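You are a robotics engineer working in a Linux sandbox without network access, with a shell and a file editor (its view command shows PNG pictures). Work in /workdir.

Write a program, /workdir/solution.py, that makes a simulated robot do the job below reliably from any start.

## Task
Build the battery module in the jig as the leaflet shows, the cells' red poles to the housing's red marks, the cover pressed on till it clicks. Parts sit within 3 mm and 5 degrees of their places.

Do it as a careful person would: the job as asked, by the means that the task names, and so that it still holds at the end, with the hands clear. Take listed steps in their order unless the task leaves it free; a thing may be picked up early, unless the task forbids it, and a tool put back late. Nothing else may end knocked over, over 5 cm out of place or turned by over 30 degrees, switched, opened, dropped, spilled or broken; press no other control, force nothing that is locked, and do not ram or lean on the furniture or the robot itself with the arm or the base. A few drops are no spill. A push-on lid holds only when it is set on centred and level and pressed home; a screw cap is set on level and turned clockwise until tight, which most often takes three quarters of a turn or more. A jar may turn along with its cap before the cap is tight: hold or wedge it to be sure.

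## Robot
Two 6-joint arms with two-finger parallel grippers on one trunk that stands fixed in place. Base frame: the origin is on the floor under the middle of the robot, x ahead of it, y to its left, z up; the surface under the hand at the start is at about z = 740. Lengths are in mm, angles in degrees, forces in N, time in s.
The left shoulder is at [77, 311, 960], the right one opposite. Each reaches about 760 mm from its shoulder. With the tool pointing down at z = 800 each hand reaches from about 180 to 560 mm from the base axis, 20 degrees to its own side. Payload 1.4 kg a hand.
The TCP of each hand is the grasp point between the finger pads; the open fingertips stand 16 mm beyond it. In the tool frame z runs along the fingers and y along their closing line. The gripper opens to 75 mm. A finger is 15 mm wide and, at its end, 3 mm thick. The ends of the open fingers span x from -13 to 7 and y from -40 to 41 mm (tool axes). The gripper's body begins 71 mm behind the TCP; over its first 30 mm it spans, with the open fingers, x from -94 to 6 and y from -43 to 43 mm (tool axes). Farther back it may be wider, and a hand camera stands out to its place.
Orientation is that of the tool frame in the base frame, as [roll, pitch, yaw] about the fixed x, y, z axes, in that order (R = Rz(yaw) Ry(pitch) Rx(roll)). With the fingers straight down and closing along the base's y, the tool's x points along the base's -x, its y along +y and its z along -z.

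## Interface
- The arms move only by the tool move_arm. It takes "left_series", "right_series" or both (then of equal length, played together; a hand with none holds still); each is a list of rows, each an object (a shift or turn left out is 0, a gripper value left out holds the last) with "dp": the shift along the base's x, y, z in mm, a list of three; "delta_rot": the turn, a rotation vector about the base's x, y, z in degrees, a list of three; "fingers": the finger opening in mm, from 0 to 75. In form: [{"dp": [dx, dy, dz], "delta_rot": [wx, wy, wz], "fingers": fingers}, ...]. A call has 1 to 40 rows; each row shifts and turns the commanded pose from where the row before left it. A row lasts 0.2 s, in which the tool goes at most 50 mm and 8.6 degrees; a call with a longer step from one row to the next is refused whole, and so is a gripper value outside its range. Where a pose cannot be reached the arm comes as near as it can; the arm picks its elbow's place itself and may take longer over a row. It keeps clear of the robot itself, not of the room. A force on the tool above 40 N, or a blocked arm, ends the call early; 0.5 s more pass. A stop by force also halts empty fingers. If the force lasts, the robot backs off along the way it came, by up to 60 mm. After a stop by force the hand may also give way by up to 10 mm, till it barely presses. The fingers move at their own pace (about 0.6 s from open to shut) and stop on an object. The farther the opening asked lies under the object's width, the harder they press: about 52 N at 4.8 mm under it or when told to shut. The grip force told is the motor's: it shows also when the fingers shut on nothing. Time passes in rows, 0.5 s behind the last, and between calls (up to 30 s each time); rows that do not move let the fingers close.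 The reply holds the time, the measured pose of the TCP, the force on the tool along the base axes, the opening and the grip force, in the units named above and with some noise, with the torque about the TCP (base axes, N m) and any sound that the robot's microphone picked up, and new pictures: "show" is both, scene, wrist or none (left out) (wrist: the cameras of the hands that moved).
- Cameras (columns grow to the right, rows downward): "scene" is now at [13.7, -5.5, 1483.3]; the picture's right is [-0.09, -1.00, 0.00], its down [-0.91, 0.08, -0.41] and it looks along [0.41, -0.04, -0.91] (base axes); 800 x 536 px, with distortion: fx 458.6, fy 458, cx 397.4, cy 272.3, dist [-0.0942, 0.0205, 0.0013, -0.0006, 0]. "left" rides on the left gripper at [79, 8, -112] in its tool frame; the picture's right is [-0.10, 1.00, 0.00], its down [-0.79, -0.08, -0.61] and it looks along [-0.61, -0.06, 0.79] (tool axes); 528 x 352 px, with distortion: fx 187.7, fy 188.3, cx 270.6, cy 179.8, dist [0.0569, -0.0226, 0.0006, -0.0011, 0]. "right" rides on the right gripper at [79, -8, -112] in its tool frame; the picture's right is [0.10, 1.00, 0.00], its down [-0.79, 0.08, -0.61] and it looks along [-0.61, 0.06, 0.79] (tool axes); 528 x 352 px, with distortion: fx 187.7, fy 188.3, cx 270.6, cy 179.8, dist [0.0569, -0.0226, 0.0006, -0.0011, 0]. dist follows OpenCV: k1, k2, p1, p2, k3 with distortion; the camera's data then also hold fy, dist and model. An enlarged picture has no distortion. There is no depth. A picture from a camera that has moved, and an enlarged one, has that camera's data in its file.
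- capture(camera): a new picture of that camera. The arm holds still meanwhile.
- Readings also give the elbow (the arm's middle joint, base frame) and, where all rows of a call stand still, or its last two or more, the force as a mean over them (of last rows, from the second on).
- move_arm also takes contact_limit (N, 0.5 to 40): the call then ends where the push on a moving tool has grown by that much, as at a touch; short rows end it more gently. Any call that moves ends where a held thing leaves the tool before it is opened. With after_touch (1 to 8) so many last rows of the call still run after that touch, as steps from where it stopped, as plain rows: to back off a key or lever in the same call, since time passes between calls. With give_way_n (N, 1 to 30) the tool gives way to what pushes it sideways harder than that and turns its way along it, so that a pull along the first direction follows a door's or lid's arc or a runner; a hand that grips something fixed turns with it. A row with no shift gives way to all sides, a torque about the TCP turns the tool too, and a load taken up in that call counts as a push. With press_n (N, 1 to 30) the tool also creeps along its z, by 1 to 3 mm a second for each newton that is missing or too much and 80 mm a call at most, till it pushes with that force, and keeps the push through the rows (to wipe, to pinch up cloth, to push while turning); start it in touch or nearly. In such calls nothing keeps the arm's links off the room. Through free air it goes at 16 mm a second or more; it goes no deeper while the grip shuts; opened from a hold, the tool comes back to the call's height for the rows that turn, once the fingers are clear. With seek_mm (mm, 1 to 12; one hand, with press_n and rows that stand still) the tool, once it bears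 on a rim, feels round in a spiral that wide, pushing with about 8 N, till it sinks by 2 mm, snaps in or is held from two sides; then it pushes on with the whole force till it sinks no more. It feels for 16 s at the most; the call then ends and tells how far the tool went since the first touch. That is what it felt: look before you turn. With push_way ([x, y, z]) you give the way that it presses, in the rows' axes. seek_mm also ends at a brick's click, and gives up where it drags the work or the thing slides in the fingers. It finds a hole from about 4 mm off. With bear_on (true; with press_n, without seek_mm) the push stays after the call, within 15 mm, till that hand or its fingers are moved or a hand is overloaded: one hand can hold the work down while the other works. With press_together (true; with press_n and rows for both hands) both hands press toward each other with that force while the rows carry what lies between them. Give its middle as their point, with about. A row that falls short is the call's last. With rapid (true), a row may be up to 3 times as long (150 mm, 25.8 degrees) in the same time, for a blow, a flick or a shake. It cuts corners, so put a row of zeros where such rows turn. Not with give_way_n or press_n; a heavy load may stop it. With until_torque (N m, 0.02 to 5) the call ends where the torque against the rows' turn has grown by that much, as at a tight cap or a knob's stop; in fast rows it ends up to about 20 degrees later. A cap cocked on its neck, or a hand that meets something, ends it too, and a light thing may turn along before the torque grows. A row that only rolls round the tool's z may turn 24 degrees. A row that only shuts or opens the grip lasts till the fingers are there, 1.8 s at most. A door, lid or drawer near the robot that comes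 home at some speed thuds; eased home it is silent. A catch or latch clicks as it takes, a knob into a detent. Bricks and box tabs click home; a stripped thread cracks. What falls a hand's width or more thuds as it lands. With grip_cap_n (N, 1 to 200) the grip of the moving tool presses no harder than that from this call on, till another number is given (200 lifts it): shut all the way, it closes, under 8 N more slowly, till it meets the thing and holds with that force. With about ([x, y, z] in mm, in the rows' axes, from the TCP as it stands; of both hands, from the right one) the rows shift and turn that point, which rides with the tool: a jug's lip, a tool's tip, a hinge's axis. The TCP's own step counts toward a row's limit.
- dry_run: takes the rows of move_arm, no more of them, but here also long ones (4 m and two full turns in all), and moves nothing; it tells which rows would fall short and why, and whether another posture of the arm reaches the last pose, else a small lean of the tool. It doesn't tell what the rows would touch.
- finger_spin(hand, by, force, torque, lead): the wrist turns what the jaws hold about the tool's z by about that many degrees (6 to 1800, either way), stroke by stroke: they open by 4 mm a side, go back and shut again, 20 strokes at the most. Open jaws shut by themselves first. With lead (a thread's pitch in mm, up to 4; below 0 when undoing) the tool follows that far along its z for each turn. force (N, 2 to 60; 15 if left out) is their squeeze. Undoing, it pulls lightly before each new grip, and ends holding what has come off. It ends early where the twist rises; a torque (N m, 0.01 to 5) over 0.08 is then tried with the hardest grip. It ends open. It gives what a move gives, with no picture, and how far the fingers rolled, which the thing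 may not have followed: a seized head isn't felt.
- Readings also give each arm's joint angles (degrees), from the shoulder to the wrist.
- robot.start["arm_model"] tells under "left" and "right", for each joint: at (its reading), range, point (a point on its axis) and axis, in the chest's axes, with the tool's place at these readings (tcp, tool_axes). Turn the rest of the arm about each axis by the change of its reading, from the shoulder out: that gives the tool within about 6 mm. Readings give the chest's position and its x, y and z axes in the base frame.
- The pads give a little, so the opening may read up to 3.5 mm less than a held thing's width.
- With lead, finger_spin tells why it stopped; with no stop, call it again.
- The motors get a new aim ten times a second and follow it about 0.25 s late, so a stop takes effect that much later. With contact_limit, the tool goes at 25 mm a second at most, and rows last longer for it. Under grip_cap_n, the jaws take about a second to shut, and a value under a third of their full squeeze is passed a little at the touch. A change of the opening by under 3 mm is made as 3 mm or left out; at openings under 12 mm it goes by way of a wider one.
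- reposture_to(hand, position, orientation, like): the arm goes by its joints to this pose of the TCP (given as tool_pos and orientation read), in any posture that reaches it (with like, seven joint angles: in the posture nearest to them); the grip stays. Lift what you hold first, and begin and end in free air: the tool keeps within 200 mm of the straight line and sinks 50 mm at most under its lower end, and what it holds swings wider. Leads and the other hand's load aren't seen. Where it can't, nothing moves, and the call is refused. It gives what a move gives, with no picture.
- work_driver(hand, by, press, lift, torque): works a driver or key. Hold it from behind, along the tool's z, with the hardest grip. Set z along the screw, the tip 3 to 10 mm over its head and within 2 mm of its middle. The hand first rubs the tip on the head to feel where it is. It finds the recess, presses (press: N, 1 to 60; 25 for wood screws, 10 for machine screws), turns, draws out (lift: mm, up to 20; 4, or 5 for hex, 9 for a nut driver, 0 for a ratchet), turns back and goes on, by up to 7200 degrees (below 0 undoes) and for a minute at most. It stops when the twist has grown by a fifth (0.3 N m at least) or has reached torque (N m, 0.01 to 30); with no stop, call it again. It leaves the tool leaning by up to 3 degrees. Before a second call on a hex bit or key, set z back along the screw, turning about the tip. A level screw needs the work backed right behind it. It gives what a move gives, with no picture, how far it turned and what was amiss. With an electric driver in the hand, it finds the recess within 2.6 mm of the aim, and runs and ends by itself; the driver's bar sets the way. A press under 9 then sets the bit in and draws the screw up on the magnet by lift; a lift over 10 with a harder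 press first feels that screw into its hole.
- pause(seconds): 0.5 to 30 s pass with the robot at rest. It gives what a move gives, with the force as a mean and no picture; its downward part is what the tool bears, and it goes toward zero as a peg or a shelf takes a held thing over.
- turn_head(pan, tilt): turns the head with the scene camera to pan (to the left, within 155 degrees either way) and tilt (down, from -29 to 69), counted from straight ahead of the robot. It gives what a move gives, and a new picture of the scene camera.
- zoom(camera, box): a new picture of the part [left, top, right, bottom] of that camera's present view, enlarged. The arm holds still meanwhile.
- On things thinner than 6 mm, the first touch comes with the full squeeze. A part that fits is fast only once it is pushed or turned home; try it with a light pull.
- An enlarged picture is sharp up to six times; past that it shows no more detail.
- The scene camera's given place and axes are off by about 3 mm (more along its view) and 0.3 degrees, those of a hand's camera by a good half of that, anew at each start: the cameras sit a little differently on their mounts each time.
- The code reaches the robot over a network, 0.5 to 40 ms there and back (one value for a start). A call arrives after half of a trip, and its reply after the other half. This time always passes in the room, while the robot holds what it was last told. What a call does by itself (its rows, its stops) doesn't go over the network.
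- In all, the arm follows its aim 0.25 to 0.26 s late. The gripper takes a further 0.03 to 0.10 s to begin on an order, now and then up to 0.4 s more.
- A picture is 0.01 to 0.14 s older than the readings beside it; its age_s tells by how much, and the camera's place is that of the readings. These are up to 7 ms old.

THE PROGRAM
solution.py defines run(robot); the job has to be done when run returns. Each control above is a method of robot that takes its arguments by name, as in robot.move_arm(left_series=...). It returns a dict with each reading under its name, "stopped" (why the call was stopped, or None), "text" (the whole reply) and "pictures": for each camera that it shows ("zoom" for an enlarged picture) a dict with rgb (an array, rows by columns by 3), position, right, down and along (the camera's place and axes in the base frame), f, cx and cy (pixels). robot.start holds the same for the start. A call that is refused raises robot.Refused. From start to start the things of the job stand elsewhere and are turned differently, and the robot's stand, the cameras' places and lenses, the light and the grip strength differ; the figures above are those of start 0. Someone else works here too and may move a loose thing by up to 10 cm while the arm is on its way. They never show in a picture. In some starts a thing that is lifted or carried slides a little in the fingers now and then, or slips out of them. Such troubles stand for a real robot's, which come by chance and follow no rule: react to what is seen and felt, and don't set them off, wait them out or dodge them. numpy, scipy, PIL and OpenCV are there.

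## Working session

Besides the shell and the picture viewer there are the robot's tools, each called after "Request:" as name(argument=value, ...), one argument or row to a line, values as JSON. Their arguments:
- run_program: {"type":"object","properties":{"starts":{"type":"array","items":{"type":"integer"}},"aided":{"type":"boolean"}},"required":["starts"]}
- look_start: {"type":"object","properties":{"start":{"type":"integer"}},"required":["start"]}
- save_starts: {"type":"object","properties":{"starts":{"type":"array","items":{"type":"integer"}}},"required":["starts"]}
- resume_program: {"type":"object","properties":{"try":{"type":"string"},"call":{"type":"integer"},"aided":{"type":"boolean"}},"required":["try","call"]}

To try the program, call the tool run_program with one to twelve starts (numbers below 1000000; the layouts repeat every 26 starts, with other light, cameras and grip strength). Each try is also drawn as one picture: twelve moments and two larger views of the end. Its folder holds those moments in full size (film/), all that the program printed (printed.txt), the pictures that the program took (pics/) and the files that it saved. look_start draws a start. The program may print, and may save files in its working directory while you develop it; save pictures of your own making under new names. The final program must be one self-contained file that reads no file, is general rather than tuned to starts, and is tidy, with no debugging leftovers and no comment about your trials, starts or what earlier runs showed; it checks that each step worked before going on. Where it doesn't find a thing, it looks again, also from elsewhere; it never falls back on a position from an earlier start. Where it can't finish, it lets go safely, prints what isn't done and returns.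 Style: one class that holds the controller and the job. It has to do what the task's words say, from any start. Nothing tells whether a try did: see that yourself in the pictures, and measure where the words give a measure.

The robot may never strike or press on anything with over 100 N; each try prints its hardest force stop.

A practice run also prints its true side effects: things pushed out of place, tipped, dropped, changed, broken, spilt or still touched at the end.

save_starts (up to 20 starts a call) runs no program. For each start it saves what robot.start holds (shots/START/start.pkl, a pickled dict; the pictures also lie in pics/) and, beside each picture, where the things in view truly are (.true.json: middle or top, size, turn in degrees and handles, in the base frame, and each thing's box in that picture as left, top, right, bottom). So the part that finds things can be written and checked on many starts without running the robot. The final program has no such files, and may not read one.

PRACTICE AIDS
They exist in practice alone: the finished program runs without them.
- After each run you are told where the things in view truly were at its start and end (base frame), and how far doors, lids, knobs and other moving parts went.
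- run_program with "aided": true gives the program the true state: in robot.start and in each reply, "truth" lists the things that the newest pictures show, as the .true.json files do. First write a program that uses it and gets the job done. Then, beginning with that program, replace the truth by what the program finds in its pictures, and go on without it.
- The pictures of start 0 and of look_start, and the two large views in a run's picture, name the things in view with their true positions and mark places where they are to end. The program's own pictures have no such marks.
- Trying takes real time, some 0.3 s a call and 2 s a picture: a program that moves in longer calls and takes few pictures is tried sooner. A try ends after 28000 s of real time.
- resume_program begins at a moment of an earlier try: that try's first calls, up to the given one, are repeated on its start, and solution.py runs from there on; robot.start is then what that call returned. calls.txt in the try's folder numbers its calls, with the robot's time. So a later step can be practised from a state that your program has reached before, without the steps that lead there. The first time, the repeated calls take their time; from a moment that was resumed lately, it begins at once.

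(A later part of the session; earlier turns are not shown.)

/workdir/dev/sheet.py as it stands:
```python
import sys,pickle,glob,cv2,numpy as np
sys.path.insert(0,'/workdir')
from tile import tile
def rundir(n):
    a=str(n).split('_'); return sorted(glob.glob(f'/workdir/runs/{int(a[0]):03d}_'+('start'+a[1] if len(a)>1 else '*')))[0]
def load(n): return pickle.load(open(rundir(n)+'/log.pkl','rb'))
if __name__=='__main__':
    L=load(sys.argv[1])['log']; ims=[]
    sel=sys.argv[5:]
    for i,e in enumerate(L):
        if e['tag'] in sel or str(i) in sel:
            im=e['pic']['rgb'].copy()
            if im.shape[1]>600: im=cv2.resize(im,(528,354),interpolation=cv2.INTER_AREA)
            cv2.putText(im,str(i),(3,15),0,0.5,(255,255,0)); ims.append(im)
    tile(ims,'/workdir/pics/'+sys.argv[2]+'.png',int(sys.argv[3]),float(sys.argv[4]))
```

```bash
cd /workdir && wc -l src/*.py && cat mk.py && cat src/f_job.py
```

```text
  154 src/a_geom.py
  129 src/b_models.py
  439 src/c_vision.py
  166 src/d_arm.py
   75 src/e_plan.py
  718 src/f_job.py
 1681 total
"""mk.py final | dev [until=label] [from=RUN_START:label] [keep=0]"""
import sys,glob,base64,zlib,re
sys.path.insert(0,'/workdir/dev')
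from sheet import rundir
src='\n\n'.join(open(f).read() for f in sorted(glob.glob('/workdir/src/[a-f]_*.py')))
if sys.argv[1]!='final':
    o=dict(a.split('=') for a in sys.argv[2:]); res=''
    if 'from' in o:
        r,l=o['from'].split(':'); res=base64.b64encode(zlib.compress(open(rundir(r)+'/state_%s.pkl'%l.replace(' ',''),'rb').read())).decode()
        print(rundir(r),[x for x in open(rundir(r)+'/log.txt') if x.startswith('== '+l)])
    src+=open('/workdir/dev/hook.py').read()+'UNTIL=%r\nKEEP=%s\nRESUME=%r\n'%(o.get('until'),o.get('keep',1),res)
    if 'extra' in o: src+=open(o['extra']).read()
compile(src,'s','exec'); open('/workdir/solution.py','w').write(src)
import os; os.system('python /workdir/dev/lint.py /workdir/solution.py')
# ------------------------------------------------------------------------------------ the job

class Setback(Exception):
    """A step didn't go as planned; it may be tried again."""


class ModuleBuilder:
    PARK = tool_pose((240, -470, 920), -10, 10)
    LOOKOUT = tool_pose((500, -230, 910), 25, 10)
    HEAD_TILT = 52
    CLEAR_Z = BENCH_Z + 135
    ATTEMPTS = 6
    TRIES = ((0, 0, 8), (0, 0, 10), (0.8, 0.6, 12), (-0.8, -0.6, 14), (0.8, -0.6, 16), (-0.8, 0.6, 18), (0, 0, 28))
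    SPOTS = ((-150, 0), (-150, 45), (-150, -45), (-190, 20), (-190, -40), (-150, -95), (-200, 80), (-200, -100))

    def __init__(self, robot):
        self.robot = robot
        self.reply = robot.start
        self.lenses = dict(robot.start["pictures"])
        self.things = []
        self.fixtures = {}
        self.placed = {}
        self.housing = None
        self.clicked = False
        self.arms = {side: self.new_arm(side) for side in SIDES}
        self.take_readings(robot.start)
        for arm in self.arms.values():
            arm.aim = arm.read
            arm.camera.pose = inverse(arm.read) @ camera_pose(self.lenses[arm.side])

    @staticmethod
    def new_arm(side):
        tool = body_of("tool")
        hand = [body_of(name, MODELS[name], parent=tool) for name in ("finger +", "finger -", "palm")]
        return Record(side=side, tool=tool, hand=hand, links=[body_of("link", MODELS["link"]) for _ in range(2)],
                      camera=body_of(side, parent=tool), held=None, sightings=[], parked=False)

    # ---- moving

    def take_readings(self, reply):
        self.reply = reply
        self.clicked |= bool(re.search(r"heard:.*(snap|click)", reply.get("text", "")))
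        for side, arm in self.arms.items():
            turn = Rotation.from_euler("xyz", reply[side + "_orientation"], degrees=True)
            arm.read = pose_of(reply[side + "_tool_pos"], turn.as_rotvec(degrees=True))
            arm.opening, arm.force = reply[side + "_width"], np.array(reply[side + "_ft_force"])
            arm.tool.pose = true_pose(arm, arm.read)
            arm.hand[0].pose, arm.hand[1].pose = at(y=arm.opening / 2), at(y=-arm.opening / 2)
            for link, pose in zip(arm.links, links_at(side, joints_of(side, arm.read))):
                link.pose = pose

    def send(self, arm, aims, fingers=None):
        """Takes the arm's command through these poses, one to a row."""
        arm.parked = False
        for first in range(0, len(aims), 40):
            poses = [arm.aim] + aims[first:first + 40]
            steps = [difference(goal, pose) for pose, goal in zip(poses, poses[1:])]
            rows = [{"dp": step[:3].tolist(), "delta_rot": step[3:].tolist()} for step in steps]
            if fingers is not None:
                rows[0]["fingers"] = float(np.clip(fingers, 0, 75))
            self.take_readings(self.robot.move_arm(**{arm.side + "_series": rows}))
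            stop = self.reply["stopped"] or ""
            short = "out of reach" in self.reply["text"]
            arm.aim = arm.read if stop or short else poses[-1]
            if arm.held and (arm.opening < max(1, arm.grip.width - 5) or "left the tool" in stop):
                raise Setback(f"the {self.unload(arm).name} slipped out of the fingers")
            if stop or (short and np.abs(difference(aims[-1], arm.read)).max() > 15):
                raise Setback(f"the {arm.side} arm {stop or 'fell short'}")

    @staticmethod
    def unload(arm):
        part, arm.held = arm.held, None
        attach(part, None)
        return part

    def follow(self, arm, aims, pace, fingers=None):
        """Takes the arm's command through these poses, by at most pace mm to a row."""
        rows = [arm.aim]
        for aim in aims:
            for pose in line(rows[-1], aim, pace):
                rows += unhurried(arm, rows[-1], pose)
        self.send(arm, rows[1:], fingers)

    def glide(self, arm, pose, pace=8.0, fingers=None):
        """Moves the tool in a straight line."""
        self.follow(arm, [aim_for(arm, p) for p in line(arm.tool.pose, pose, 25)], pace, fingers)

    def set_fingers(self, arm, opening):
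        self.send(arm, [arm.aim] * 2, opening)

    @staticmethod
    def strain(arm):
        """How much farther than in free air the tool is from its command: a measure of how hard it is pushed."""
        return difference(arm.read, arm.aim)

    @staticmethod
    def touching(arm):
        """Whether the tool is pushed up by more than the joints' friction accounts for."""
        return arm.force[2] > 4

    def check_free(self, arm):
        """Makes sure that the tool, which ought to be in free air, doesn't bear on anything."""
        strain = self.strain(arm)[:3]
        if np.linalg.norm(strain) > 8 and unit(strain) @ arm.force > 10:
            self.follow(arm, [arm.read], 8)
            raise Setback(f"the {arm.side} hand met something")

    def note_lag(self, arm, share=1.0):
        """Takes what the tool lags behind its command, in free air, as the zero of the strain."""
        arm.aim = moved(arm.aim, share * self.strain(arm))

    def nudge(self, arm, step, pivot=None):
        """Shifts the command, and turns it about a point."""
        lever = at(*(np.zeros(3) if pivot is None else pivot - arm.tool.pose[:3, 3]) + arm.aim[:3, 3])
        self.follow(arm, [leaned(arm, lever @ pose_of(step[:3], step[3:]) @ inverse(lever) @ arm.aim)], 3)

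    def travel(self, arm, goal, fingers=None):
        """Goes up, across above everything on the bench, keeping away from the leaflet at its back, and down."""
        start = arm.tool.pose
        load = apply(arm.held.pose, arm.held.model.points) if arm.held else np.zeros((0, 3))
        bulk = np.vstack([finger_points(75), PALM_POINTS, load])
        first, last = (within_reach(arm, raised(p, max(0, self.CLEAR_Z - apply(p, bulk)[:, 2].min())), 8)
                       for p in (start, goal))
        back = self.housing.pose[0, 3] + 50 if self.housing else np.inf
        corners = np.array([first[:3, 3], first[:3, 3], last[:3, 3], last[:3, 3]])
        if abs(first[1, 3] - last[1, 3]) > 110:
            corners[1:3, 0] = np.minimum(corners[1:3, 0], back)
        gone = np.r_[0, np.cumsum(np.linalg.norm(np.diff(corners, axis=0), axis=1) + 1e-3)]
        postures = joints_of(arm.side, first), joints_of(arm.side, last)
        count = int(max(gone[-1] / 25, np.abs(postures[1] - postures[0]).max() / 6)) + 2
        across = [tool_at(arm.side, joints) for joints in np.linspace(*postures, count)]
        for pose, far in zip(across, np.linspace(0, gone[-1], count)):
            pose[:3, 3] = [np.interp(far, gone, column) for column in corners.T]
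        poses = line(start, first, 20) + across[1:] + line(last, goal, 20)
        self.follow(arm, [aim_for(arm, pose) for pose in poses], 35, fingers)
        self.check_free(arm)
        self.note_lag(arm)

    def park(self, *arms):
        for arm in arms:
            if not arm.parked:
                self.travel(arm, mirrored(arm.side, self.PARK), 75)
                arm.parked = True

    # ---- looking

    def limbs(self):
        return [body for arm in self.arms.values() for body in arm.hand + arm.links]

    def scene(self):
        return self.things + self.limbs()

    def standing(self):
        return [body for body in self.things if all(body is not arm.held for arm in self.arms.values())]

    def loose_parts(self):
        return [body for body in self.standing() if body.name not in self.fixtures and not rides_on(body, self.housing)]

    def near(self, point, distance):
        return [body for body in self.standing() if np.linalg.norm(corners_of(body) - point, axis=1).min() < distance]

    def head(self):
        return body_of("scene", pose=camera_pose(self.lenses["scene"]))

    def zoom(self, camera, point, radius):
        """An enlarged picture that reaches radius mm to either side of a point."""
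        lens = self.lenses[camera.name]
        size = np.array(lens["rgb"].shape[1::-1])
        seen = apply(inverse(world(camera)), point)
        depth = max(seen[2], 40)
        flat = np.clip(seen[:2] / depth, -1.3, 1.3)
        bulge = 1 + lens["dist"][0] * (flat @ flat) + lens["dist"][1] * (flat @ flat) ** 2
        half = size * min(0.5, radius / depth * lens["f"] / size[0])
        middle = np.clip(flat * bulge * lens["f"] + (lens["cx"], lens["cy"]), half, size - half)
        reply = self.robot.zoom(camera=camera.name, box=np.r_[middle - half, middle + half].tolist())
        return view_of(reply["pictures"]["zoom"], camera, depth)

    def look(self, arm, point, doubt, target=None, from_head=False):
        """Finds where the tool truly is, which may be doubt mm off, by the things round a point.
        The target, or the part in the hand, is found anew as well. Gives the things that it went by."""
        views = [self.zoom(arm.camera, point, 85 + 4 * doubt)]
        unknowns = [loose(arm.tool, doubt / 2, doubt / 4)]
        if from_head:
            views.append(self.zoom(self.head(), point, 125))
            unknowns.append(loose(views[1].camera, 2, 0.2))
        bodies = self.locate(arm, views[0], self.near(point, 130 + 4 * doubt), unknowns[0], doubt)
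        if not bodies and doubt < 16:
            return self.look(arm, point, doubt + 9, target, from_head)
        part = arm.held or target
        others = [body for body in bodies if body is not part]
        unknowns += [self.play_of(body) for body in others if body.name not in self.fixtures]
        if part:
            unknown, options = self.slides(arm, doubt) if arm.held else self.shifts(part, doubt)
            refit(views, others + [part], self.scene(), unknowns + [unknown], [part], options, 2 + 0.4 * doubt)
        elif others:
            refine(views, others, self.scene(), unknowns)
        if bodies:
            note_sighting(arm)
        return bodies

    def locate(self, arm, view, bodies, unknown, doubt):
        """Finds the tool by the bodies in its camera's view. Gives them, or none if they aren't recognised."""
        if not bodies:
            return []
        expected = arm.tool.pose
        options = [at(*shift * (8 + doubt)) @ expected for shift in np.r_[[(0, 0, 0)], np.eye(3), -np.eye(3)]]
        refit([view], bodies, self.scene(), [unknown], bodies, options, 3 + 1.4 * doubt)
        if support(bodies) > 0.4:
            return bodies
        arm.tool.pose = unknown.mean = expected
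        return []

    @staticmethod
    def slides(arm, doubt):
        """The held part as an unknown, and the poses to which it may have slid in the fingers."""
        pose, give = centred(arm.held.pose, arm.grip), doubt / 6
        down = -arm.tool.pose[2, :3] * (1, 0, 1)
        options = [at(*far * down) @ pose for far in range(-4, 25, 4)]
        return loose(arm.held, (give, 0.5, give), (0.8, give, 0.8), pose), options

    def shifts(self, part, doubt):
        """A standing part as an unknown, and the poses that it may have instead: higher, or nearer to the head."""
        sight = world(self.head())[:3, 3] - middle_of(part)
        shifts = [UP * z for z in range(0, 26, 5)] + [sight / sight[2] * z for z in (-15, -7, 7, 15)]
        return resting(part, 0.3 * doubt, 0.4 * doubt, 0.15 * doubt), [at(*shift) @ part.pose for shift in shifts]

    def play_of(self, body):
        """How far a thing that stands by may turn out to be from where it was last seen."""
        if body is self.housing:
            return loose(body, (0.15, 0.15, 0.01), (0.01, 0.01, 0.1))
        if body.parent is self.housing:
            mean = moved(body.pose, 0.15 * difference(body.place, body.pose))
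            return loose(body, (0.2, 0.2, 0.02), (0.3 if body.name == "cell" else 0.05, 0.05, 0.2), mean)
        if body.parent:
            return loose(body, (0.7, 0.1, 0.02), (0.7, 0.02, 0.05))
        return loose(body, (0.5, 0.5, 0.05), (0.05, 0.05, 0.7))

    # ---- finding the things

    def get_ready(self):
        """Clears the head's view, and finds how each hand's camera sits on its mount from the fingers that it sees."""
        self.park(*self.arms.values())
        self.take_readings(self.robot.turn_head(pan=0, tilt=self.HEAD_TILT))
        self.lenses["scene"] = self.reply["pictures"]["scene"]
        for arm in self.arms.values():
            view = self.zoom(arm.camera, arm.tool.pose[:3, 3], 95)
            refine([view], arm.hand[:2], arm.hand[:2], [loose(arm.camera, 1.5, 0.1)])

    def take_stock(self):
        """Makes sure of where the loose parts are, and searches for all that is missing."""
        self.park(*self.arms.values())
        for body in self.loose_parts():
            if not upright(world(body)) or self.confirm(self.head(), body) < 0.5:
                self.things.remove(body)
        fits = []
        for views in self.outlooks():
            for name in filter(self.missing, KINDS):
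                fits += self.search(name, views)
            if not any(map(self.missing, KINDS)):
                break
        for body in sorted(fits, key=lambda fit: -fit.score):
            self.admit(body, 0.4)

    def missing(self, name):
        return sum(body.name == name for body in self.things) < KINDS[name].count

    def outlooks(self):
        """Sets of pictures of the bench: from the head, and then from each hand."""
        for x in (520, 280):
            yield [self.zoom(self.head(), (x, y, BENCH_Z), 360) for y in (230, -230)]
        for arm in self.arms.values():
            pose = mirrored(arm.side, self.LOOKOUT)
            self.travel(arm, pose)
            points = [np.array([x, y * pose[1, 3], BENCH_Z]) for x, y in ((580, 0.2), (620, 1.2))]
            self.look(arm, points[0], 20)
            yield [self.zoom(arm.camera, point, 200) for point in points]
            self.park(arm)

    def search(self, name, views):
        """Takes a close look at each patch of the right colour, till all of a kind are found. Gives the fits."""
        kind, fits = KINDS[name], []
< truncated lines 304-451 >
...p.place, nominal)
                  for s in STEPS if s.label in step.on]
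        return moved(nominal, np.mean(shifts, axis=0) * (1, 1, 0, 0, 0, 1)) if shifts else nominal

    # ---- handling

    def pick(self, part, grip):
        """Takes a part, steering the open fingers round it by sight; gives the arm that holds it."""
        arm = self.arms[grip.side]
        self.park(*(other for other in self.arms.values() if other is not arm))
        tips = apply(world(part) @ grip.pose, (0, 0, FINGER_TIP))
        above = corners_of(part)[:, 2].max() - tips[2] + 8
        hover = within_reach(arm, raised(world(part) @ grip.pose, above + 25), 10)
        self.travel(arm, hover, grip.width + KINDS[part.name].spare)
        target = None if part.parent else part
        seen = self.look(arm, middle_of(part), 14, target, from_head=True)
        for body in seen:
            if body in self.loose_parts() and absent([body], 0.4 if body is target else 0.1):
                raise Setback(f"a {body.name} is no longer where it was seen")
        slack = 2.2
        for _ in range(14):
            if not seen or absent([part.parent or part], 0.3) or (target and support([target]) < 0.25):
                raise Setback(f"the {part.name} is no longer where it was seen")
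            error = difference(within_reach(arm, world(part) @ grip.pose, 10), arm.tool.pose)
            print("   approach", error, self.strain(arm)[:3])
            height, aside, high = -error[2], np.linalg.norm(error[:2]), -error[2] > min(12, above - 3)
            if height < (4 if self.touching(arm) else 1.5) and aside < slack:
                break
            self.check_free(arm)
            if high:
                self.note_lag(arm)
                keep = above if height > above + 10 or (height > above - 5 and aside > 3) else 5
                self.nudge(arm, np.r_[0.75 * error[:2], keep - height, error[3:]])
            elif aside < slack:
                self.nudge(arm, np.r_[0.3 * error[:2], 0.5 - height, 0, 0, 0])
            else:
                self.nudge(arm, np.r_[0.6 * error[:2], 0.6 * (3 - height), 0, 0, 0])
            slack += 0.4 * (not high)
            seen = self.look(arm, middle_of(part), 4, target)
        else:
            raise Setback(f"the fingers don't get round the {part.name}")
        in_hand = inverse(arm.tool.pose) @ world(part)
        self.set_fingers(arm, 0)
        if not max(1, grip.width - 4.5) < arm.opening < grip.width + 2.5:
            raise Setback(f"the fingers didn't close on the {part.name}")
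        arm.held, arm.grip, part.parent, part.pose = part, grip, arm.tool, centred(in_hand, grip)
        self.glide(arm, raised(arm.tool.pose, 25), 5)
        self.look(arm, middle_of(part), 8)
        return arm

    def draw_back(self, arm, opening):
        """Eases off, opens the fingers this wide and lifts them clear."""
        self.follow(arm, [arm.read], 5)
        if arm.held:
            self.unload(arm)
        self.set_fingers(arm, opening)
        self.follow(arm, [raised(arm.aim, 20)], 4)
        self.glide(arm, raised(arm.tool.pose, 20), fingers=60 if opening < 60 else 75)

    def put_down(self, arm, spot):
        """Sets the held part on the bench, or into a slot of the rack."""
        part = arm.held
        rack = self.fixtures["full rack"] if apply(spot, part.model.points)[:, 2].min() > BENCH_Z + 4 else None
        gate, slack, leeway = (14, 1.2, 2) if rack else (0, 5, 6)
        self.deliver(arm, step_of(None, part.name, inverse(self.housing.pose) @ spot, [], gate,
                                  release=KINDS[part.name].spare, slack=slack, leeway=leeway))
        part.pose = moved(part.pose, difference(spot, part.pose) * (0, 0, 1, 1, 1, 0))
        attach(part, rack)

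    def deliver(self, arm, step):
        """Carries the held part to a step's place, lowers it in and lets go."""
        part = arm.held
        self.bring(arm, step)
        for k, (x, y, push) in enumerate(self.TRIES):
            if self.lower(arm, step, at(x, y), push):
                break
            if k and world(part)[2, 3] - self.place_of(step)[2, 3] < max(0.25 * step.gate, step.drop + 3):
                break
            self.follow(arm, [raised(arm.read, 12), raised(arm.read, 9)], 3)
            self.note_lag(arm)
            self.watch(arm, step)
        else:
            raise Setback(f"the {part.name} doesn't go into its place")
        self.draw_back(arm, arm.grip.width + step.release)

    def bring(self, arm, step):
        """Takes the held part through a step's way points, each of them only once it is lined up at the last."""
        part, place = arm.held, self.place_of(step)
        for k, (x, y, z) in enumerate(step.entry):
            goal = moved(place, np.r_[self.housing.pose[:3, :3] @ (x, y, z + step.gate), 0, 0, 0])
            (self.glide if k else self.travel)(arm, goal @ inverse(part.pose))
            for again in range(5):
                self.check_free(arm)
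                self.watch(arm, step, 5 if k or again else 12, place)
                error = difference(goal, world(part))
                print("   bring", error, self.strain(arm)[:3])
                if k + 1 == len(step.entry) or (abs(error[1]) < 2 and error[2] < 4 and abs(error[5]) < 3):
                    break
                self.nudge(arm, 0.75 * error, world(part)[:3, 3])
            self.note_lag(arm)

    def watch(self, arm, step, doubt=3, place=None):
        """Looks at the held part and at what lies under it. A close fit isn't tried blind."""
        under = (world(arm.held) if place is None else place)[:3, 3]
        if not self.look(arm, (under + middle_of(arm.held)) / 2, doubt, from_head=True) and step.gate:
            raise Setback(f"the place for the {arm.held.name} isn't seen from the hand")
        if step.gate and arm.held.shown[0] > 40 and support([arm.held], 0) < 0.15:
            raise Setback(f"the {arm.held.name} doesn't sit in the fingers as it should")

    def lower(self, arm, step, offset, push):
        """Steers the held part down into its place, a look to each small step; tells whether it got there.
        It pushes with about push N at the most."""
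        part, blocked = arm.held, 0
        length = np.abs(part.model.points[:, :2]).max()
        for _ in range(45):
            error = difference(offset @ self.place_of(step), world(part))
            height, over, before = -error[2], -error[2] - step.gate, arm.read[2, 3]
            off = (np.abs(error[:2]).max() + 0.7 * length * np.radians(abs(error[5]))) / step.slack
            if over > 2 and not self.touching(arm):
                self.note_lag(arm, 0.6)
            print("   lower", error, "over %.1f strain" % over, self.strain(arm), self.reply[arm.side + "_ft_force"])
            if height < step.drop if step.drop else self.touching(arm) and height < step.leeway + 0.16 * push:
                return True
            if blocked > (1 if off > 2 else 4):
                return False
            if over < 5 and np.linalg.norm(error[:2]) > 15:
                raise Setback(f"the {part.name} has strayed from its place")
            if over > 2:
                sink = max(1.5, 0.35 * over)
            else:
                sink = np.clip(height - step.drop, 2.5, 2.5 if over > -3 else 7) / max(1, off) ** 2
            sink = max(sink, 1, 0.1 * push * blocked)
            self.steer(arm, error, min(sink, (push - arm.force[2]) / 1.8, push + 4 - self.strain(arm)[2]), over)
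            if blocked == 3:
                self.wiggle(arm)
            blocked = blocked + 1 if self.touching(arm) and arm.read[2, 3] > before - 1 else 0
            self.watch(arm, step)
        return False

    def steer(self, arm, error, sink, over):
        """One step down that lessens the held part's error. Near a close fit, over mm above it, the step is gentler.
        The soft wrist gives way outwards under a push, so the command is drawn in as the push grows."""
        strain, shift, turn = self.strain(arm), 0.75 * error[:2], 0.7 * error[3:]
        if self.touching(arm):
            out = outward(arm, arm.read)[:2]
            shift, strain[:2] = 1.2 * error[:2] - sink * out, strain[:2] - max(0, strain[2]) * out
        if over < 2 or self.touching(arm):
            shift = np.clip(shift, strain[:2] - 6, strain[:2] + 6)
        if over < 8 or self.touching(arm):
            turn = np.clip(0.6 * error[3:], -0.5, 0.5) * (np.abs(error[3:]) > (0.8, 0.8, 0.3))
        self.nudge(arm, np.r_[shift, -sink, turn], world(arm.held)[:3, 3])

    def wiggle(self, arm):
        """Takes the command round in a spiral, out and back, so that a part that stands on a rim slips in."""
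        turns = np.linspace(0, 1, 37)[1:]
        circle = 5 * np.sin(np.pi * turns) * np.exp(6j * np.pi * turns)
        self.send(arm, [at(z.real, z.imag) @ arm.aim for z in circle])

    def press(self, part, force):
        """Presses on a part with the closed fingers, up to this force or till the cover clicks; gives the arm."""
        arm = self.arms["right"]
        self.park(self.arms["left"])
        top = apply(world(part), KINDS[part.name].top)
        yaw = np.degrees(np.arctan2(*(top - SHOULDER)[1::-1])) if part.name == "cover" else 0
        touch = tool_pose(top, yaw, 24) @ at(x=-6, z=-FINGER_TIP)
        self.travel(arm, raised(touch, 22), 0)
        for k in range(8):
            if not self.look(arm, top, 5 if k else 12, from_head=True):
                raise Setback("the housing isn't seen from the hand")
            error = difference(touch, arm.tool.pose)
            if error[2] > -7 and np.linalg.norm(error[:2]) < 1.5:
                break
            self.nudge(arm, np.r_[0.75 * error[:2], 0.6 * (error[2] + 3), 0, 0, 0])
        self.note_lag(arm)
        for _ in range(20):
            if arm.force[2] > force or (self.clicked and part.name == "cover"):
                break
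            drift = difference(touch, arm.tool.pose)[:2]
            self.follow(arm, [at(*np.clip(0.5 * drift, -1, 1), -2.5) @ arm.aim], 1.5)
            print("   press", self.strain(arm), arm.tool.pose[:3, 3] - touch[:3, 3], arm.force)
        self.draw_back(arm, 0)
        return arm

    # ---- the steps

    def fetch(self, step):
        """Picks up a part for a step, after shifting it within reach or standing it up if need be."""
        for _ in range(5):
            part, grip, spot = self.choose(step)
            fallen = not upright(world(part))
            arm = self.pick(part, grip)
            if spot is None:
                return arm
            self.put_down(arm, spot)
            if fallen:
                self.things.remove(part)
                self.take_stock()
        raise Setback(f"the {step.name} can't be brought within reach")

    def seat_error(self, part, step):
        """How far a part is off its place: sideways, upwards, and in its turn."""
        error = difference(world(part), self.place_of(step))
        turn = wrap(yaw_of(world(part)) - yaw_of(self.place_of(step)), KINDS[part.name].period)
        return np.linalg.norm(error[:2]), error[2], abs(turn) * (KINDS[part.name].period >= 180)

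    def seated(self, part, step):
        aside, height, turn = self.seat_error(part, step)
        return upright(world(part)) and aside < 3 and height < 2.5 and turn < 5 and support([part]) > 0.35

    def insert(self, step):
        """Puts a part into a step's place, and presses it down if it stays high. Gives the part."""
        arm = self.fetch(step)
        part, self.clicked = arm.held, False
        try:
            self.deliver(arm, step)
        except Setback:
            if arm.held or self.seat_error(part, step)[0] > 3:
                raise
            self.draw_back(arm, arm.opening + 6)
        for force in (12, 25, None):
            part.pose = moved(part.pose, difference(self.place_of(step), part.pose) * (0.5, 0.5, 1, 1, 1, 0))
            self.look(arm, middle_of(part), 4, part, from_head=True)
            print("   placed", difference(part.pose, self.place_of(step)), support([part]))
            if self.seated(part, step):
                return part
            aside, height, _ = self.seat_error(part, step)
            if not force or aside > 3 or height < 2.5:
                raise Setback(f"the {part.name} isn't seen to sit in its place")
            arm = self.press(part, force)

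    def free_hands(self, step):
        """Sets down what a hand still holds, and takes the hands away."""
        for arm in self.arms.values():
            if arm.held:
                self.glide(arm, raised(arm.tool.pose, 45), 4)
                grip = Record(**dict(vars(arm.grip), pose=inverse(arm.held.pose)))
                spot = self.plan_ferry(arm.held, step, [(np.inf, grip)])[2]
                self.put_down(arm, self.bench_spots(arm.held, [world(arm.held)])[0] if spot is None else spot)
            elif not arm.parked:
                self.draw_back(arm, arm.opening + 6)
            self.park(arm)

    def do_step(self, step):
        """Does a step, starting it afresh after each setback; tells whether it is done."""
        for attempt in range(self.ATTEMPTS):
            try:
                if attempt:
                    self.free_hands(step)
                if attempt or not self.housing:
                    self.take_stock()
                if not self.housing:
                    raise Setback("the jig isn't in sight")
                if step.label not in self.placed:
                    there = [body for body in self.loose_parts() if body.name == step.name and self.seated(body, step)]
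                    self.accept(there[0] if there else self.insert(step), step)
                if step.name == "cover" and not self.clicked:
                    self.press(self.placed["cover"], 32)
                    if not self.clicked:
                        raise Setback("the cover hasn't clicked")
                return True
            except (Setback, self.robot.Refused) as setback:
                print(f"{step.label}: {setback}")
        return False

    def accept(self, part, step):
        attach(part, self.housing)
        self.placed[step.label], part.place = part, step.place
        part.pose = moved(part.pose, difference(part.place, part.pose) * (0, 0, 1, 1, 1, 0))

    def withdraw(self, step):
        """Ends with both hands empty and clear of the work."""
        for _ in range(3):
            try:
                return self.free_hands(step)
            except (Setback, self.robot.Refused) as setback:
                print(f"withdrawing: {setback}")

    def build(self):
        self.get_ready()
        for k, step in enumerate(STEPS):
            if not self.do_step(step):
                print("Not done:", ", ".join(later.label for later in STEPS[k:]))
                break
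        else:
            print("The module is built and its cover has clicked.")
        self.withdraw(step)


def run(robot):
    ModuleBuilder(robot).build()
```

```bash
cd /workdir && cat src/d_arm.py src/e_plan.py
```

```text
# ---------------------------------------------------------------------------- the arms' geometry

SHOULDER = np.array([60.0, -300.0, 960.0])  # of the right arm; the left arm is its mirror image
SHOULDER_OUT, UPPER_ARM, FOREARM, WRIST = 20.0, 264.0, 252.24, 74.0
WRIST_TO_TOOL = np.array([44.2, 0.0, 166.2])
FINGER_TIP = 15.0
SIDES = ("left", "right")
LEANS, LEAN_COST = sorted({*np.arange(0, 8, 0.5), *range(-30, 62, 2)}, key=abs), 0.15


def mirrored(side, pose):
    flip = np.diag([1.0, -1.0, 1.0, 1.0])
    return pose if side == "right" else flip @ pose @ flip


def joints_of(side, pose):
    """The joint angles that put the tool at a pose; the elbow's is zero when the arm is stretched."""
    pose = mirrored(side, pose)
    x, z = pose[:3, 0], pose[:3, 2]
    wrist = apply(pose, -WRIST_TO_TOOL) - SHOULDER
    out = unit(wrist * (1, 1, 0))
    pitch = np.arctan2(z @ out, z[2]) % (2 * np.pi)
    far, high = wrist @ out - SHOULDER_OUT - WRIST * np.sin(pitch), wrist[2] - WRIST * np.cos(pitch)
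    elbow = np.arccos(np.clip((far ** 2 + high ** 2 - UPPER_ARM ** 2 - FOREARM ** 2) / (2 * UPPER_ARM * FOREARM), -1, 1))
    shoulder = np.arctan2(far, high) - np.arctan2(FOREARM * np.sin(elbow), UPPER_ARM + FOREARM * np.cos(elbow))
    unrolled = out * np.cos(pitch) - UP * np.sin(pitch)
    return np.degrees([np.arctan2(out[1], out[0]), shoulder, elbow, pitch - shoulder - elbow,
                       np.arcsin(z @ np.cross(UP, out)), np.arctan2(np.cross(unrolled, x) @ z, unrolled @ x)])


def links_at(side, joints):
    """The poses of the upper arm, the forearm, the wrist and the tool."""
    swing, shoulder, elbow, bend, aside, roll = joints
    end, links = at(*SHOULDER, swing) @ at(x=SHOULDER_OUT), []
    for angle, length in ((shoulder, UPPER_ARM), (elbow, FOREARM), (bend, WRIST)):
        links.append(end @ pose_of(turn=(0, angle, 0)))
        end = links[-1] @ at(z=length)
    links.append(end @ pose_of(turn=(-aside, 0, 0)) @ at(yaw=roll) @ at(*WRIST_TO_TOOL))
    return [mirrored(side, link) for link in links]


def tool_at(side, joints):
    return links_at(side, joints)[-1]


def likeness(a, b, width):
    return np.exp(-0.5 * ((a[..., None, :] - b) ** 2).sum(-1) / width ** 2)


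def reading_error(arm, read):
    """The shift and the turn from a tool pose as read to the true one, going by what the pictures have shown."""
    if not arm.sightings:
        return np.zeros(6)
    joints = joints_of(arm.side, read)
    postures, errors = (np.array(column) for column in zip(*arm.sightings))
    smooth, latest = likeness(np.array([joints, postures[-1]]), postures, 120) @ arm.weights
    return smooth + likeness(joints, postures[-1:], 30) * (errors[-1] - latest)


def note_sighting(arm):
    """Records where the tool was seen to be at the present readings."""
    joints = joints_of(arm.side, arm.read)
    others = [s for s in arm.sightings if np.linalg.norm(s[0] - joints) > 6]
    arm.sightings = others + [(joints, difference(arm.tool.pose, arm.read))]
    postures, errors = (np.array(column) for column in zip(*arm.sightings))
    arm.weights = np.linalg.solve(likeness(postures, postures, 120) + 0.03 * np.eye(len(postures)), errors)


def true_pose(arm, read):
    return moved(read, reading_error(arm, read))


def reading_for(arm, pose):
    """The pose that is read when the tool truly has this one."""
    read = pose
    for _ in range(3):
        read = moved(pose, -reading_error(arm, read))
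    return read


def joints_at(arm, read):
    """The joint angles that go with a pose as read, but for the elbow's true one where that is nearer to its end."""
    joints = joints_of(arm.side, read)
    joints[2] = min(joints[2], joints_of(arm.side, true_pose(arm, read))[2] + 4)
    return joints


def joint_margins(arm, read, ease=0):
    """How far each joint is from the ends of the range in which the arm moves well.
    Ease asks for that much more bend in the elbow, which makes for steadier steps."""
    low, high = np.array([-70, -60, 18 + ease, -71, -80, -113]), np.array([85, 100, 145, 99, 80, 113])
    joints = joints_at(arm, read)
    return np.minimum(joints - low, high - joints)


def reach_margin(arm, pose):
    return joint_margins(arm, reading_for(arm, pose)).min()


def outward(arm, pose):
    return unit((pose[:3, 3] - mirrored(arm.side, at(*SHOULDER))[:3, 3]) * (1, 1, 0))


def foot_of(arm):
    """The held part's underside or else the fingertips, in the tool's frame."""
    return arm.held.pose[:3, 3] if arm.held else FINGER_TIP * UP


def leaned(arm, read, ease=0):
    """A pose as read, leaned about the tool's foot as little as the arm needs to reach it."""
    axis, pivot = np.cross(outward(arm, read), UP), at(*foot_of(arm))
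    least, best = np.inf, read
    for angle in LEANS:
        if LEAN_COST * abs(angle) > least:
            break
        option = moved(read @ pivot, np.r_[0, 0, 0, angle * axis]) @ inverse(pivot)
        cost = LEAN_COST * abs(angle) - np.minimum(joint_margins(arm, option, ease), 0)[1:4].sum()
        if cost < least:
            least, best = cost, option
    return best


def within_reach(arm, pose, ease=0):
    """The same for a true pose."""
    option = true_pose(arm, leaned(arm, reading_for(arm, pose), ease))
    return at(*apply(pose, foot_of(arm)) - apply(option, foot_of(arm))) @ option


def aim_for(arm, pose):
    return leaned(arm, reading_for(arm, within_reach(arm, pose)))


def unhurried(arm, start, end):
    """Splits a row up where the arm is nearly stretched, since the hand sways there if the elbow turns fast."""
    elbows = [joints_at(arm, read)[2] for read in (start, end)]
    return between(start, end, int(np.ptp(elbows) / (0.3 + max(min(elbows), 15) ** 2 / 600)) + 1)


def between(start, end, count):
    """So many evenly spaced poses from start, which is left out, to end."""
    step = difference(end, start)
    return [moved(start, step * (k + 1) / count) for k in range(count)]


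def line(start, end, pace):
    """Poses from start to end, at most pace mm or 7 degrees apart."""
    step = difference(end, start)
    return between(start, end, int(max(np.linalg.norm(step[:3]) / pace, np.linalg.norm(step[3:]) / 7)) + 1)


def raised(pose, height):
    return at(z=height) @ pose


def surface_points(name, spacing=5.0):
    """Points along all edges of a model."""
    ends = MODELS[name].points[MODELS[name].edges]
    return np.vstack([np.linspace(a, b, int(np.linalg.norm(b - a) / spacing) + 2) for a, b in ends])


FINGER_POINTS, PALM_POINTS = surface_points("finger +"), surface_points("palm", 15.0)


def finger_points(opening):
    finger = FINGER_POINTS + (0, opening / 2, 0)
    return np.vstack([finger, finger * (1, -1, 1)])
# ------------------------------------------------------------------------------ the leaflet's steps

def grip_of(side, tips, yaw, tilt, width, leans=False):
    """A way to hold a part: the hand, the tool's pose in the part's frame, the width between the fingers,
    and whether the tool may lean over to reach it."""
    return Record(side=side, pose=tool_pose(tips, yaw, tilt) @ at(z=-FINGER_TIP), width=width, leans=leans)


def centred(in_hand, grip):
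    """A part's pose in the hand once the closing fingers have squared it up and centred it between them."""
    across = in_hand[:3, :3] @ grip.pose[:3, 1]
    touch = apply(in_hand @ grip.pose, (0, 0, FINGER_TIP - 5))
    squaring = Rotation.align_vectors([(0, 1, 0)], [across])[0].as_rotvec(degrees=True)
    return pose_of(touch * (1, 0, 1), squaring) @ at(*-touch) @ in_hand


def kind_of(count, colour, patch, period=360, spare=16, top=None, pinches=()):
    """A kind of thing: how many there are, the colour and the width of the patch by which it is spotted,
    the turn after which it looks the same, how much wider the fingers open round it, and where to press on it.
    A pinch is the yaw, the width and the fingertips' place of the grips that shift it or stand it up again."""
    grips = [grip_of(side, tips, yaw + flip, tilt, width, width < 5) for yaw, width, tips in pinches
             for side, flip, tilt in product(SIDES, (0, 180), range(-180, 180, 15))]
    rests = [at(yaw=yaw) @ pose_of(turn=(0, angle, 0)) @ at(yaw=-yaw)
             for yaw in {pinch[0] for pinch in pinches} for angle in (90, -90)]
    return Record(count=count, colour=colour, patch=patch, period=period, spare=spare, top=top, grips=grips, rests=rests)


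KINDS = {
    "full jig": kind_of(1, "yellow", 25),
    "cell": kind_of(4, "blue", 40, spare=20, top=(0, 0, 71.8), pinches=[(0, 22, (0, 0, 44)), (90, 54, (0, 0, 44))]),
    "tray": kind_of(1, "slate", 180, 180),
    "full rack": kind_of(1, "pale", 100, 180),
    "cover": kind_of(1, "pale", 80, spare=22, top=(4, 0, 74), pinches=[(0, 46, (4, 0, 68))]),
    "frame": kind_of(1, "pale", 60, 180, spare=14, top=(0, 0, 2.9),
                     pinches=[(90, 56, (0, 0, 6)), (90, 3, (-26.5, 0, 5)), (90, 3, (26.5, 0, 5))]),
    "bar": kind_of(3, "red", 20, 180, top=(0, 0, 18), pinches=[(0, 11, (0, 0, 10)), (0, 41, (0, 0, 4))]),
    "red pillar": kind_of(1, "red", 18, 15, top=(0, 0, 33.6), pinches=[(0, 13.6, (0, 0, 18))]),
    "black pillar": kind_of(1, "black", 18, 15, top=(0, 0, 33.6), pinches=[(0, 13.6, (0, 0, 18))]),
    "board": kind_of(1, "pale", 18, top=(0, 12, 13.4), pinches=[(0, 22, (0, 16, 8))]),
    "separator": kind_of(3, "pale", 40, 180, top=(0, 0, 57.8), pinches=[(90, 53.6, (0, 0, 36))]),
}


def step_of(label, name, place, grips, gate, on=(), entry=((0, 0, 25),), release=10, slack=1.0, drop=0, leeway=0):
    """A part's place in the jig's frame, and how it gets there. The close fit begins gate mm above the place.
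    It fits onto the parts of the steps named in on. Entry lists way points, counted from the gate.
    The fingers let go by opening release mm wider than the part, and slack is how well it must be lined up."""
    return Record(label=label, name=name, place=place, grips=grips, gate=gate, on=on, entry=entry,
                  release=release, slack=slack, drop=drop, leeway=leeway)


def cell_step(number, grip_y, tilt):
    y, turn = CELL_YS[number - 1], 0 if number % 2 else 180
    aside = {1: -7, 2: -5, 3: 0, 4: 7}[number]
    grip = grip_of("right", apply(at(yaw=turn), (0, grip_y, 57)), 90 + turn, tilt, 54)
    return step_of(f"cell {number}", "cell", at(0, y, 4, turn), [grip], 40,
                   entry=((-75, aside, 14), (-62, aside, 14), (-35, aside, 14), (0, 0.6 * aside, 14)))


def cells(*numbers):
    return [f"cell {number}" for number in numbers]


STEPS = [cell_step(1, 1.5, 36), cell_step(4, 5, 10), cell_step(2, 2.5, 26), cell_step(3, 2, 20)]
STEPS += [step_of(f"separator {k}", "separator", at(0, (2 - k) * PITCH, 16), [grip_of("left", (0, 0, 47), 0, 42, 3.6)],
                  60, cells(k, k + 1), release=5, slack=0.9, drop=21) for k in (1, 2, 3)]
STEPS += [step_of("frame", "frame", at(z=76), [grip_of("right", (-26.5, 0, 5), 90, 15, 3, True)],
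                  26, cells(1, 2, 3, 4)),
          step_of("board", "board", at(z=79), [grip_of("right", (2, 16, 6.5), 0, 32, 22)], 8, ["frame"], ((0, 0, 35),))]
STEPS += [step_of(f"bar {k}", "bar", at(x, (2 - k) * PITCH, 79), [grip_of("right", (2, 0, 9), 0, 30, 11)],
                  10, cells(k, k + 1), ((0, 0, 35),), release=3) for k, x in ((1, POLE_X), (3, POLE_X), (2, -POLE_X))]
STEPS += [step_of(name, name, at(-POLE_X, CELL_YS[k - 1], 79), [grip_of("right", (0, 2, 18), 90, tilt, 13.6)],
                  10, cells(k), ((0, 0, 35),)) for name, k, tilt in (("red pillar", 1, 36), ("black pillar", 4, 10))]
STEPS += [step_of("cover", "cover", at(z=44), [grip_of("right", (7, 0, 67), 0, tilt, 46) for tilt in range(35, 71, 5)],
                  68, leeway=6)]
```

```bash
cd /workdir && sed -n 298,455p src/f_job.py
```

```text
                         *around_it)]
        if kind.rests and fits[0].score < 0.65:
            rests = kind.rests + [pose_of(turn=(180, 0, 0))]
            fits.append(fit_near(view, name, spot, [at(yaw=yaw) @ rest for yaw in range(0, 360, 15) for rest in rests],
                                 *around_it))
        body = max(fits, key=lambda fit: fit.score)
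        if body.score > 0.2:
            self.confirm(camera, body)
        return body

    def confirm(self, camera, body):
        """Takes a close look at a thing that stands on its own; tells how well it matches."""
        view, scene = self.zoom(camera, middle_of(body), 150), [other for other in self.scene() if other is not body]
        unknowns = [loose(body, (2, 0.3, 0.1), (2, 0.1, 0.2)) if body.parent else resting(body, 5, 8)]
        refit([view], [body], scene + [body], unknowns, [body], [body.pose, body.pose @ at(yaw=2)], 6)
        body.score = support([body]) * resemblance(view, body, scene)
        return support([body])

    def admit(self, body, least):
        """Takes a fit for a thing on the bench if it matches this well and nothing else stands there."""
        taken = clearance(middle_of(body)[None], self.things) < 0 or any(
            np.linalg.norm(middle_of(body) - middle_of(other)) < 10 for other in self.things)
        if taken or body.score < least or not self.missing(body.name):
            return
        if not KINDS[body.name].grips:
            self.fixtures[body.name] = body
            for part in self.loose_parts():
                if not part.parent:
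                    settle(part, world(self.head())[:3, 3], self.fixtures.values())
        self.things.append(body)
        if body.name == "full jig":
            body.model = MODELS["jig"]
            self.housing = body_of("housing", MODELS["housing"], body.pose)
            self.things.append(self.housing)
        if body.name == "full rack":
            body.model = MODELS["rack"]
            self.things += [body_of("separator", MODELS["separator"], slot, body) for slot in RACK_SLOTS]

    # ---- planning

    def grip_merit(self, part, pose, grip):
        """How much room, in the joints and round the hand, a grip on a part with this pose leaves; below 0, none."""
        arm, tool = self.arms[grip.side], pose @ grip.pose
        if tool[2, 2] > -0.3 or abs(tool[2, 1]) > 0.6:
            return -np.inf
        if grip.leans:
            tool = within_reach(arm, tool, 10)
        margin = min(reach_margin(arm, tool), 15)
        if margin < 0:
            return margin
        fingers, palm = apply(tool, finger_points(grip.width + KINDS[part.name].spare)), apply(tool, PALM_POINTS)
        fixtures = self.fixtures.values()
        others = [body for body in self.things if body is not part and body not in fixtures]
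        under_fingers = min(fingers[:, 2].min() - BENCH_Z, clearance(fingers, fixtures))
        room = min(1.5 * (clearance(np.vstack([fingers, palm]), others) - 2), 4 * (under_fingers + 3),
                   min(palm[:, 2].min() - BENCH_Z, clearance(palm, fixtures, 25)) - 8)
        awkward = 0.02 * abs(joints_of(arm.side, tool)[4]) + 2 * abs(tool[2, 0] + 0.35)
        return min(margin, reach_margin(arm, raised(tool, 25)) + 3, room) * (1 - awkward / 15)

    def step_grip(self, part, pose, step):
        """The merit of the best grip with which the part can go to its step's place, and that grip."""
        if not upright(pose):
            return -np.inf, None
        period = KINDS[part.name].period
        grips = [Record(**dict(vars(grip), pose=at(yaw=turn) @ grip.pose), turn=turn)
                 for grip in step.grips for turn in range(0, 360, period)]
        return max(((self.grip_merit(part, pose, grip), grip) for grip in grips), key=lambda option: option[0])

    def bench_spots(self, part, turns):
        """Poses with these orientations in which a part rests in front of the jig, where it has the most room."""
        corners = np.vstack([corners_of(body)[:, :2] for body in self.things if body is not part])
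        shapes = [apply(turn, part.model.points) for turn in turns]
        room = 30 + max((np.ptp(shape[:, :2], axis=0).max() / 2 for shape in shapes), default=0)
        points = [apply(self.housing.pose, (x, y, 0))[:2] for x, y in self.SPOTS]
        gaps = [min(room, np.linalg.norm(corners - point, axis=1).min()) for point in points]
        points = [point for point, gap in zip(points, gaps) if gap == max(gaps)][:3]
        return [at(*point - (shape.min(0) + shape.max(0))[:2] / 2, BENCH_Z - shape[:, 2].min()) @ turn
                for point in points for turn, shape in zip(turns, shapes)]

    def spots_for(self, part):
        """Poses in which a part can be set down: on the bench, or in a free slot of the rack."""
        rests, slots = [] if upright(world(part)) else KINDS[part.name].rests, []
        if part.name == "separator":
            others = [body for body in self.things if body is not part]
            slots = [self.fixtures["full rack"].pose @ slot @ at(yaw=yaw) for slot in RACK_SLOTS for yaw in (0, 180)]
            slots = [slot for slot in slots if clearance(apply(slot, [(0, 0, 35)]), others) > 8]
        else:
            rests = [np.eye(4)] + rests
        return slots + self.bench_spots(part, [at(yaw=yaw) @ rest for rest in rests for yaw in range(0, 360, 30)])

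    def plan_ferry(self, part, step, grips):
        """Chooses one of these grips, each given with its merit, and a spot to set the part down at, such that
        its step's grip can take it there or after further moves. Gives the plan's merit, the grip and the spot."""
        pose = world(part)
        spots = self.spots_for(part)
        worth = np.array([self.step_grip(part, spot, step)[0] for spot in spots])
        if spots and not upright(pose):
            merits = np.array([[self.grip_merit(part, spot, grip) for grip in KINDS[part.name].grips] for spot in spots])
            for _ in range(2):
                by_grip = np.minimum(merits, worth[:, None]).max(0)
                worth = np.maximum(worth, 0.4 * np.minimum(merits, by_grip).max(1))
        best = (0, None, None)
        for (merit, grip), (onward, spot) in product(grips, zip(worth, spots)):
            ease = 1 - np.linalg.norm(difference(spot, pose)[3:]) / 1500
            if min(merit, onward) * ease > best[0]:
                option = (min(merit, onward, self.grip_merit(part, spot, grip)) * ease, grip, spot)
                best = max(best, option, key=lambda plan: plan[0])
        return best

    def choose(self, step):
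        """A part for a step, a grip on it and, if it has to be shifted or stood up first, the spot for that."""
        front, place = apply(self.housing.pose, (-150, 0, 0)), self.place_of(step)[:3, 3]
        parts = [body for body in self.loose_parts() if body.name == step.name]
        parts.sort(key=lambda body: (np.linalg.norm((middle_of(body) - place)[:2]) > 60, not upright(world(body)),
                                     np.linalg.norm(middle_of(body) - front)))
        for part in parts:
            merit, grip = self.step_grip(part, world(part), step)
            if merit < 9:
                grips = [(self.grip_merit(part, world(part), other), other) for other in KINDS[part.name].grips]
                better, ferry_grip, spot = self.plan_ferry(part, step, grips)
                if better > max(0, merit + 3):
                    return part, ferry_grip, spot
            if merit > (-10 if part is parts[-1] else 0):
                part.pose = part.pose @ at(yaw=grip.turn)
                grip.pose = at(yaw=-grip.turn) @ grip.pose
                return part, grip, None
        raise Setback(f"no {step.name} is in sight and within reach")

    def place_of(self, step):
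        """Where a part belongs, going by where the parts that it fits onto truly are."""
        nominal = self.housing.pose @ step.place
        shifts = [difference(world(self.placed[s.label]) @ inverse(s.place) @ step.place, nominal)
                  for s in STEPS if s.label in step.on]
        return moved(nominal, np.mean(shifts, axis=0) * (1, 1, 0, 0, 0, 1)) if shifts else nominal

    # ---- handling

    def pick(self, part, grip):
        """Takes a part, steering the open fingers round it by sight; gives the arm that holds it."""
        arm = self.arms[grip.side]
        self.park(*(other for other in self.arms.values() if other is not arm))
        tips = apply(world(part) @ grip.pose, (0, 0, FINGER_TIP))
        above = corners_of(part)[:, 2].max() - tips[2] + 8
        hover = within_reach(arm, raised(world(part) @ grip.pose, above + 25), 10)
        self.travel(arm, hover, grip.width + KINDS[part.name].spare)
        target = None if part.parent else part
        seen = self.look(arm, middle_of(part), 14, target, from_head=True)
        for body in seen:
            if body in self.loose_parts() and absent([body], 0.4 if body is target else 0.1):
                raise Setback(f"a {body.name} is no longer where it was seen")
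        slack = 2.2
        for _ in range(14):
            if not seen or absent([part.parent or part], 0.3) or (target and support([target]) < 0.25):
                raise Setback(f"the {part.name} is no longer where it was seen")
            error = difference(within_reach(arm, world(part) @ grip.pose, 10), arm.tool.pose)
            print("   approach", error, self.strain(arm)[:3])
            height, aside, high = -error[2], np.linalg.norm(error[:2]), -error[2] > min(12, above - 3)
            if height < (4 if self.touching(arm) else 1.5) and aside < slack:
```

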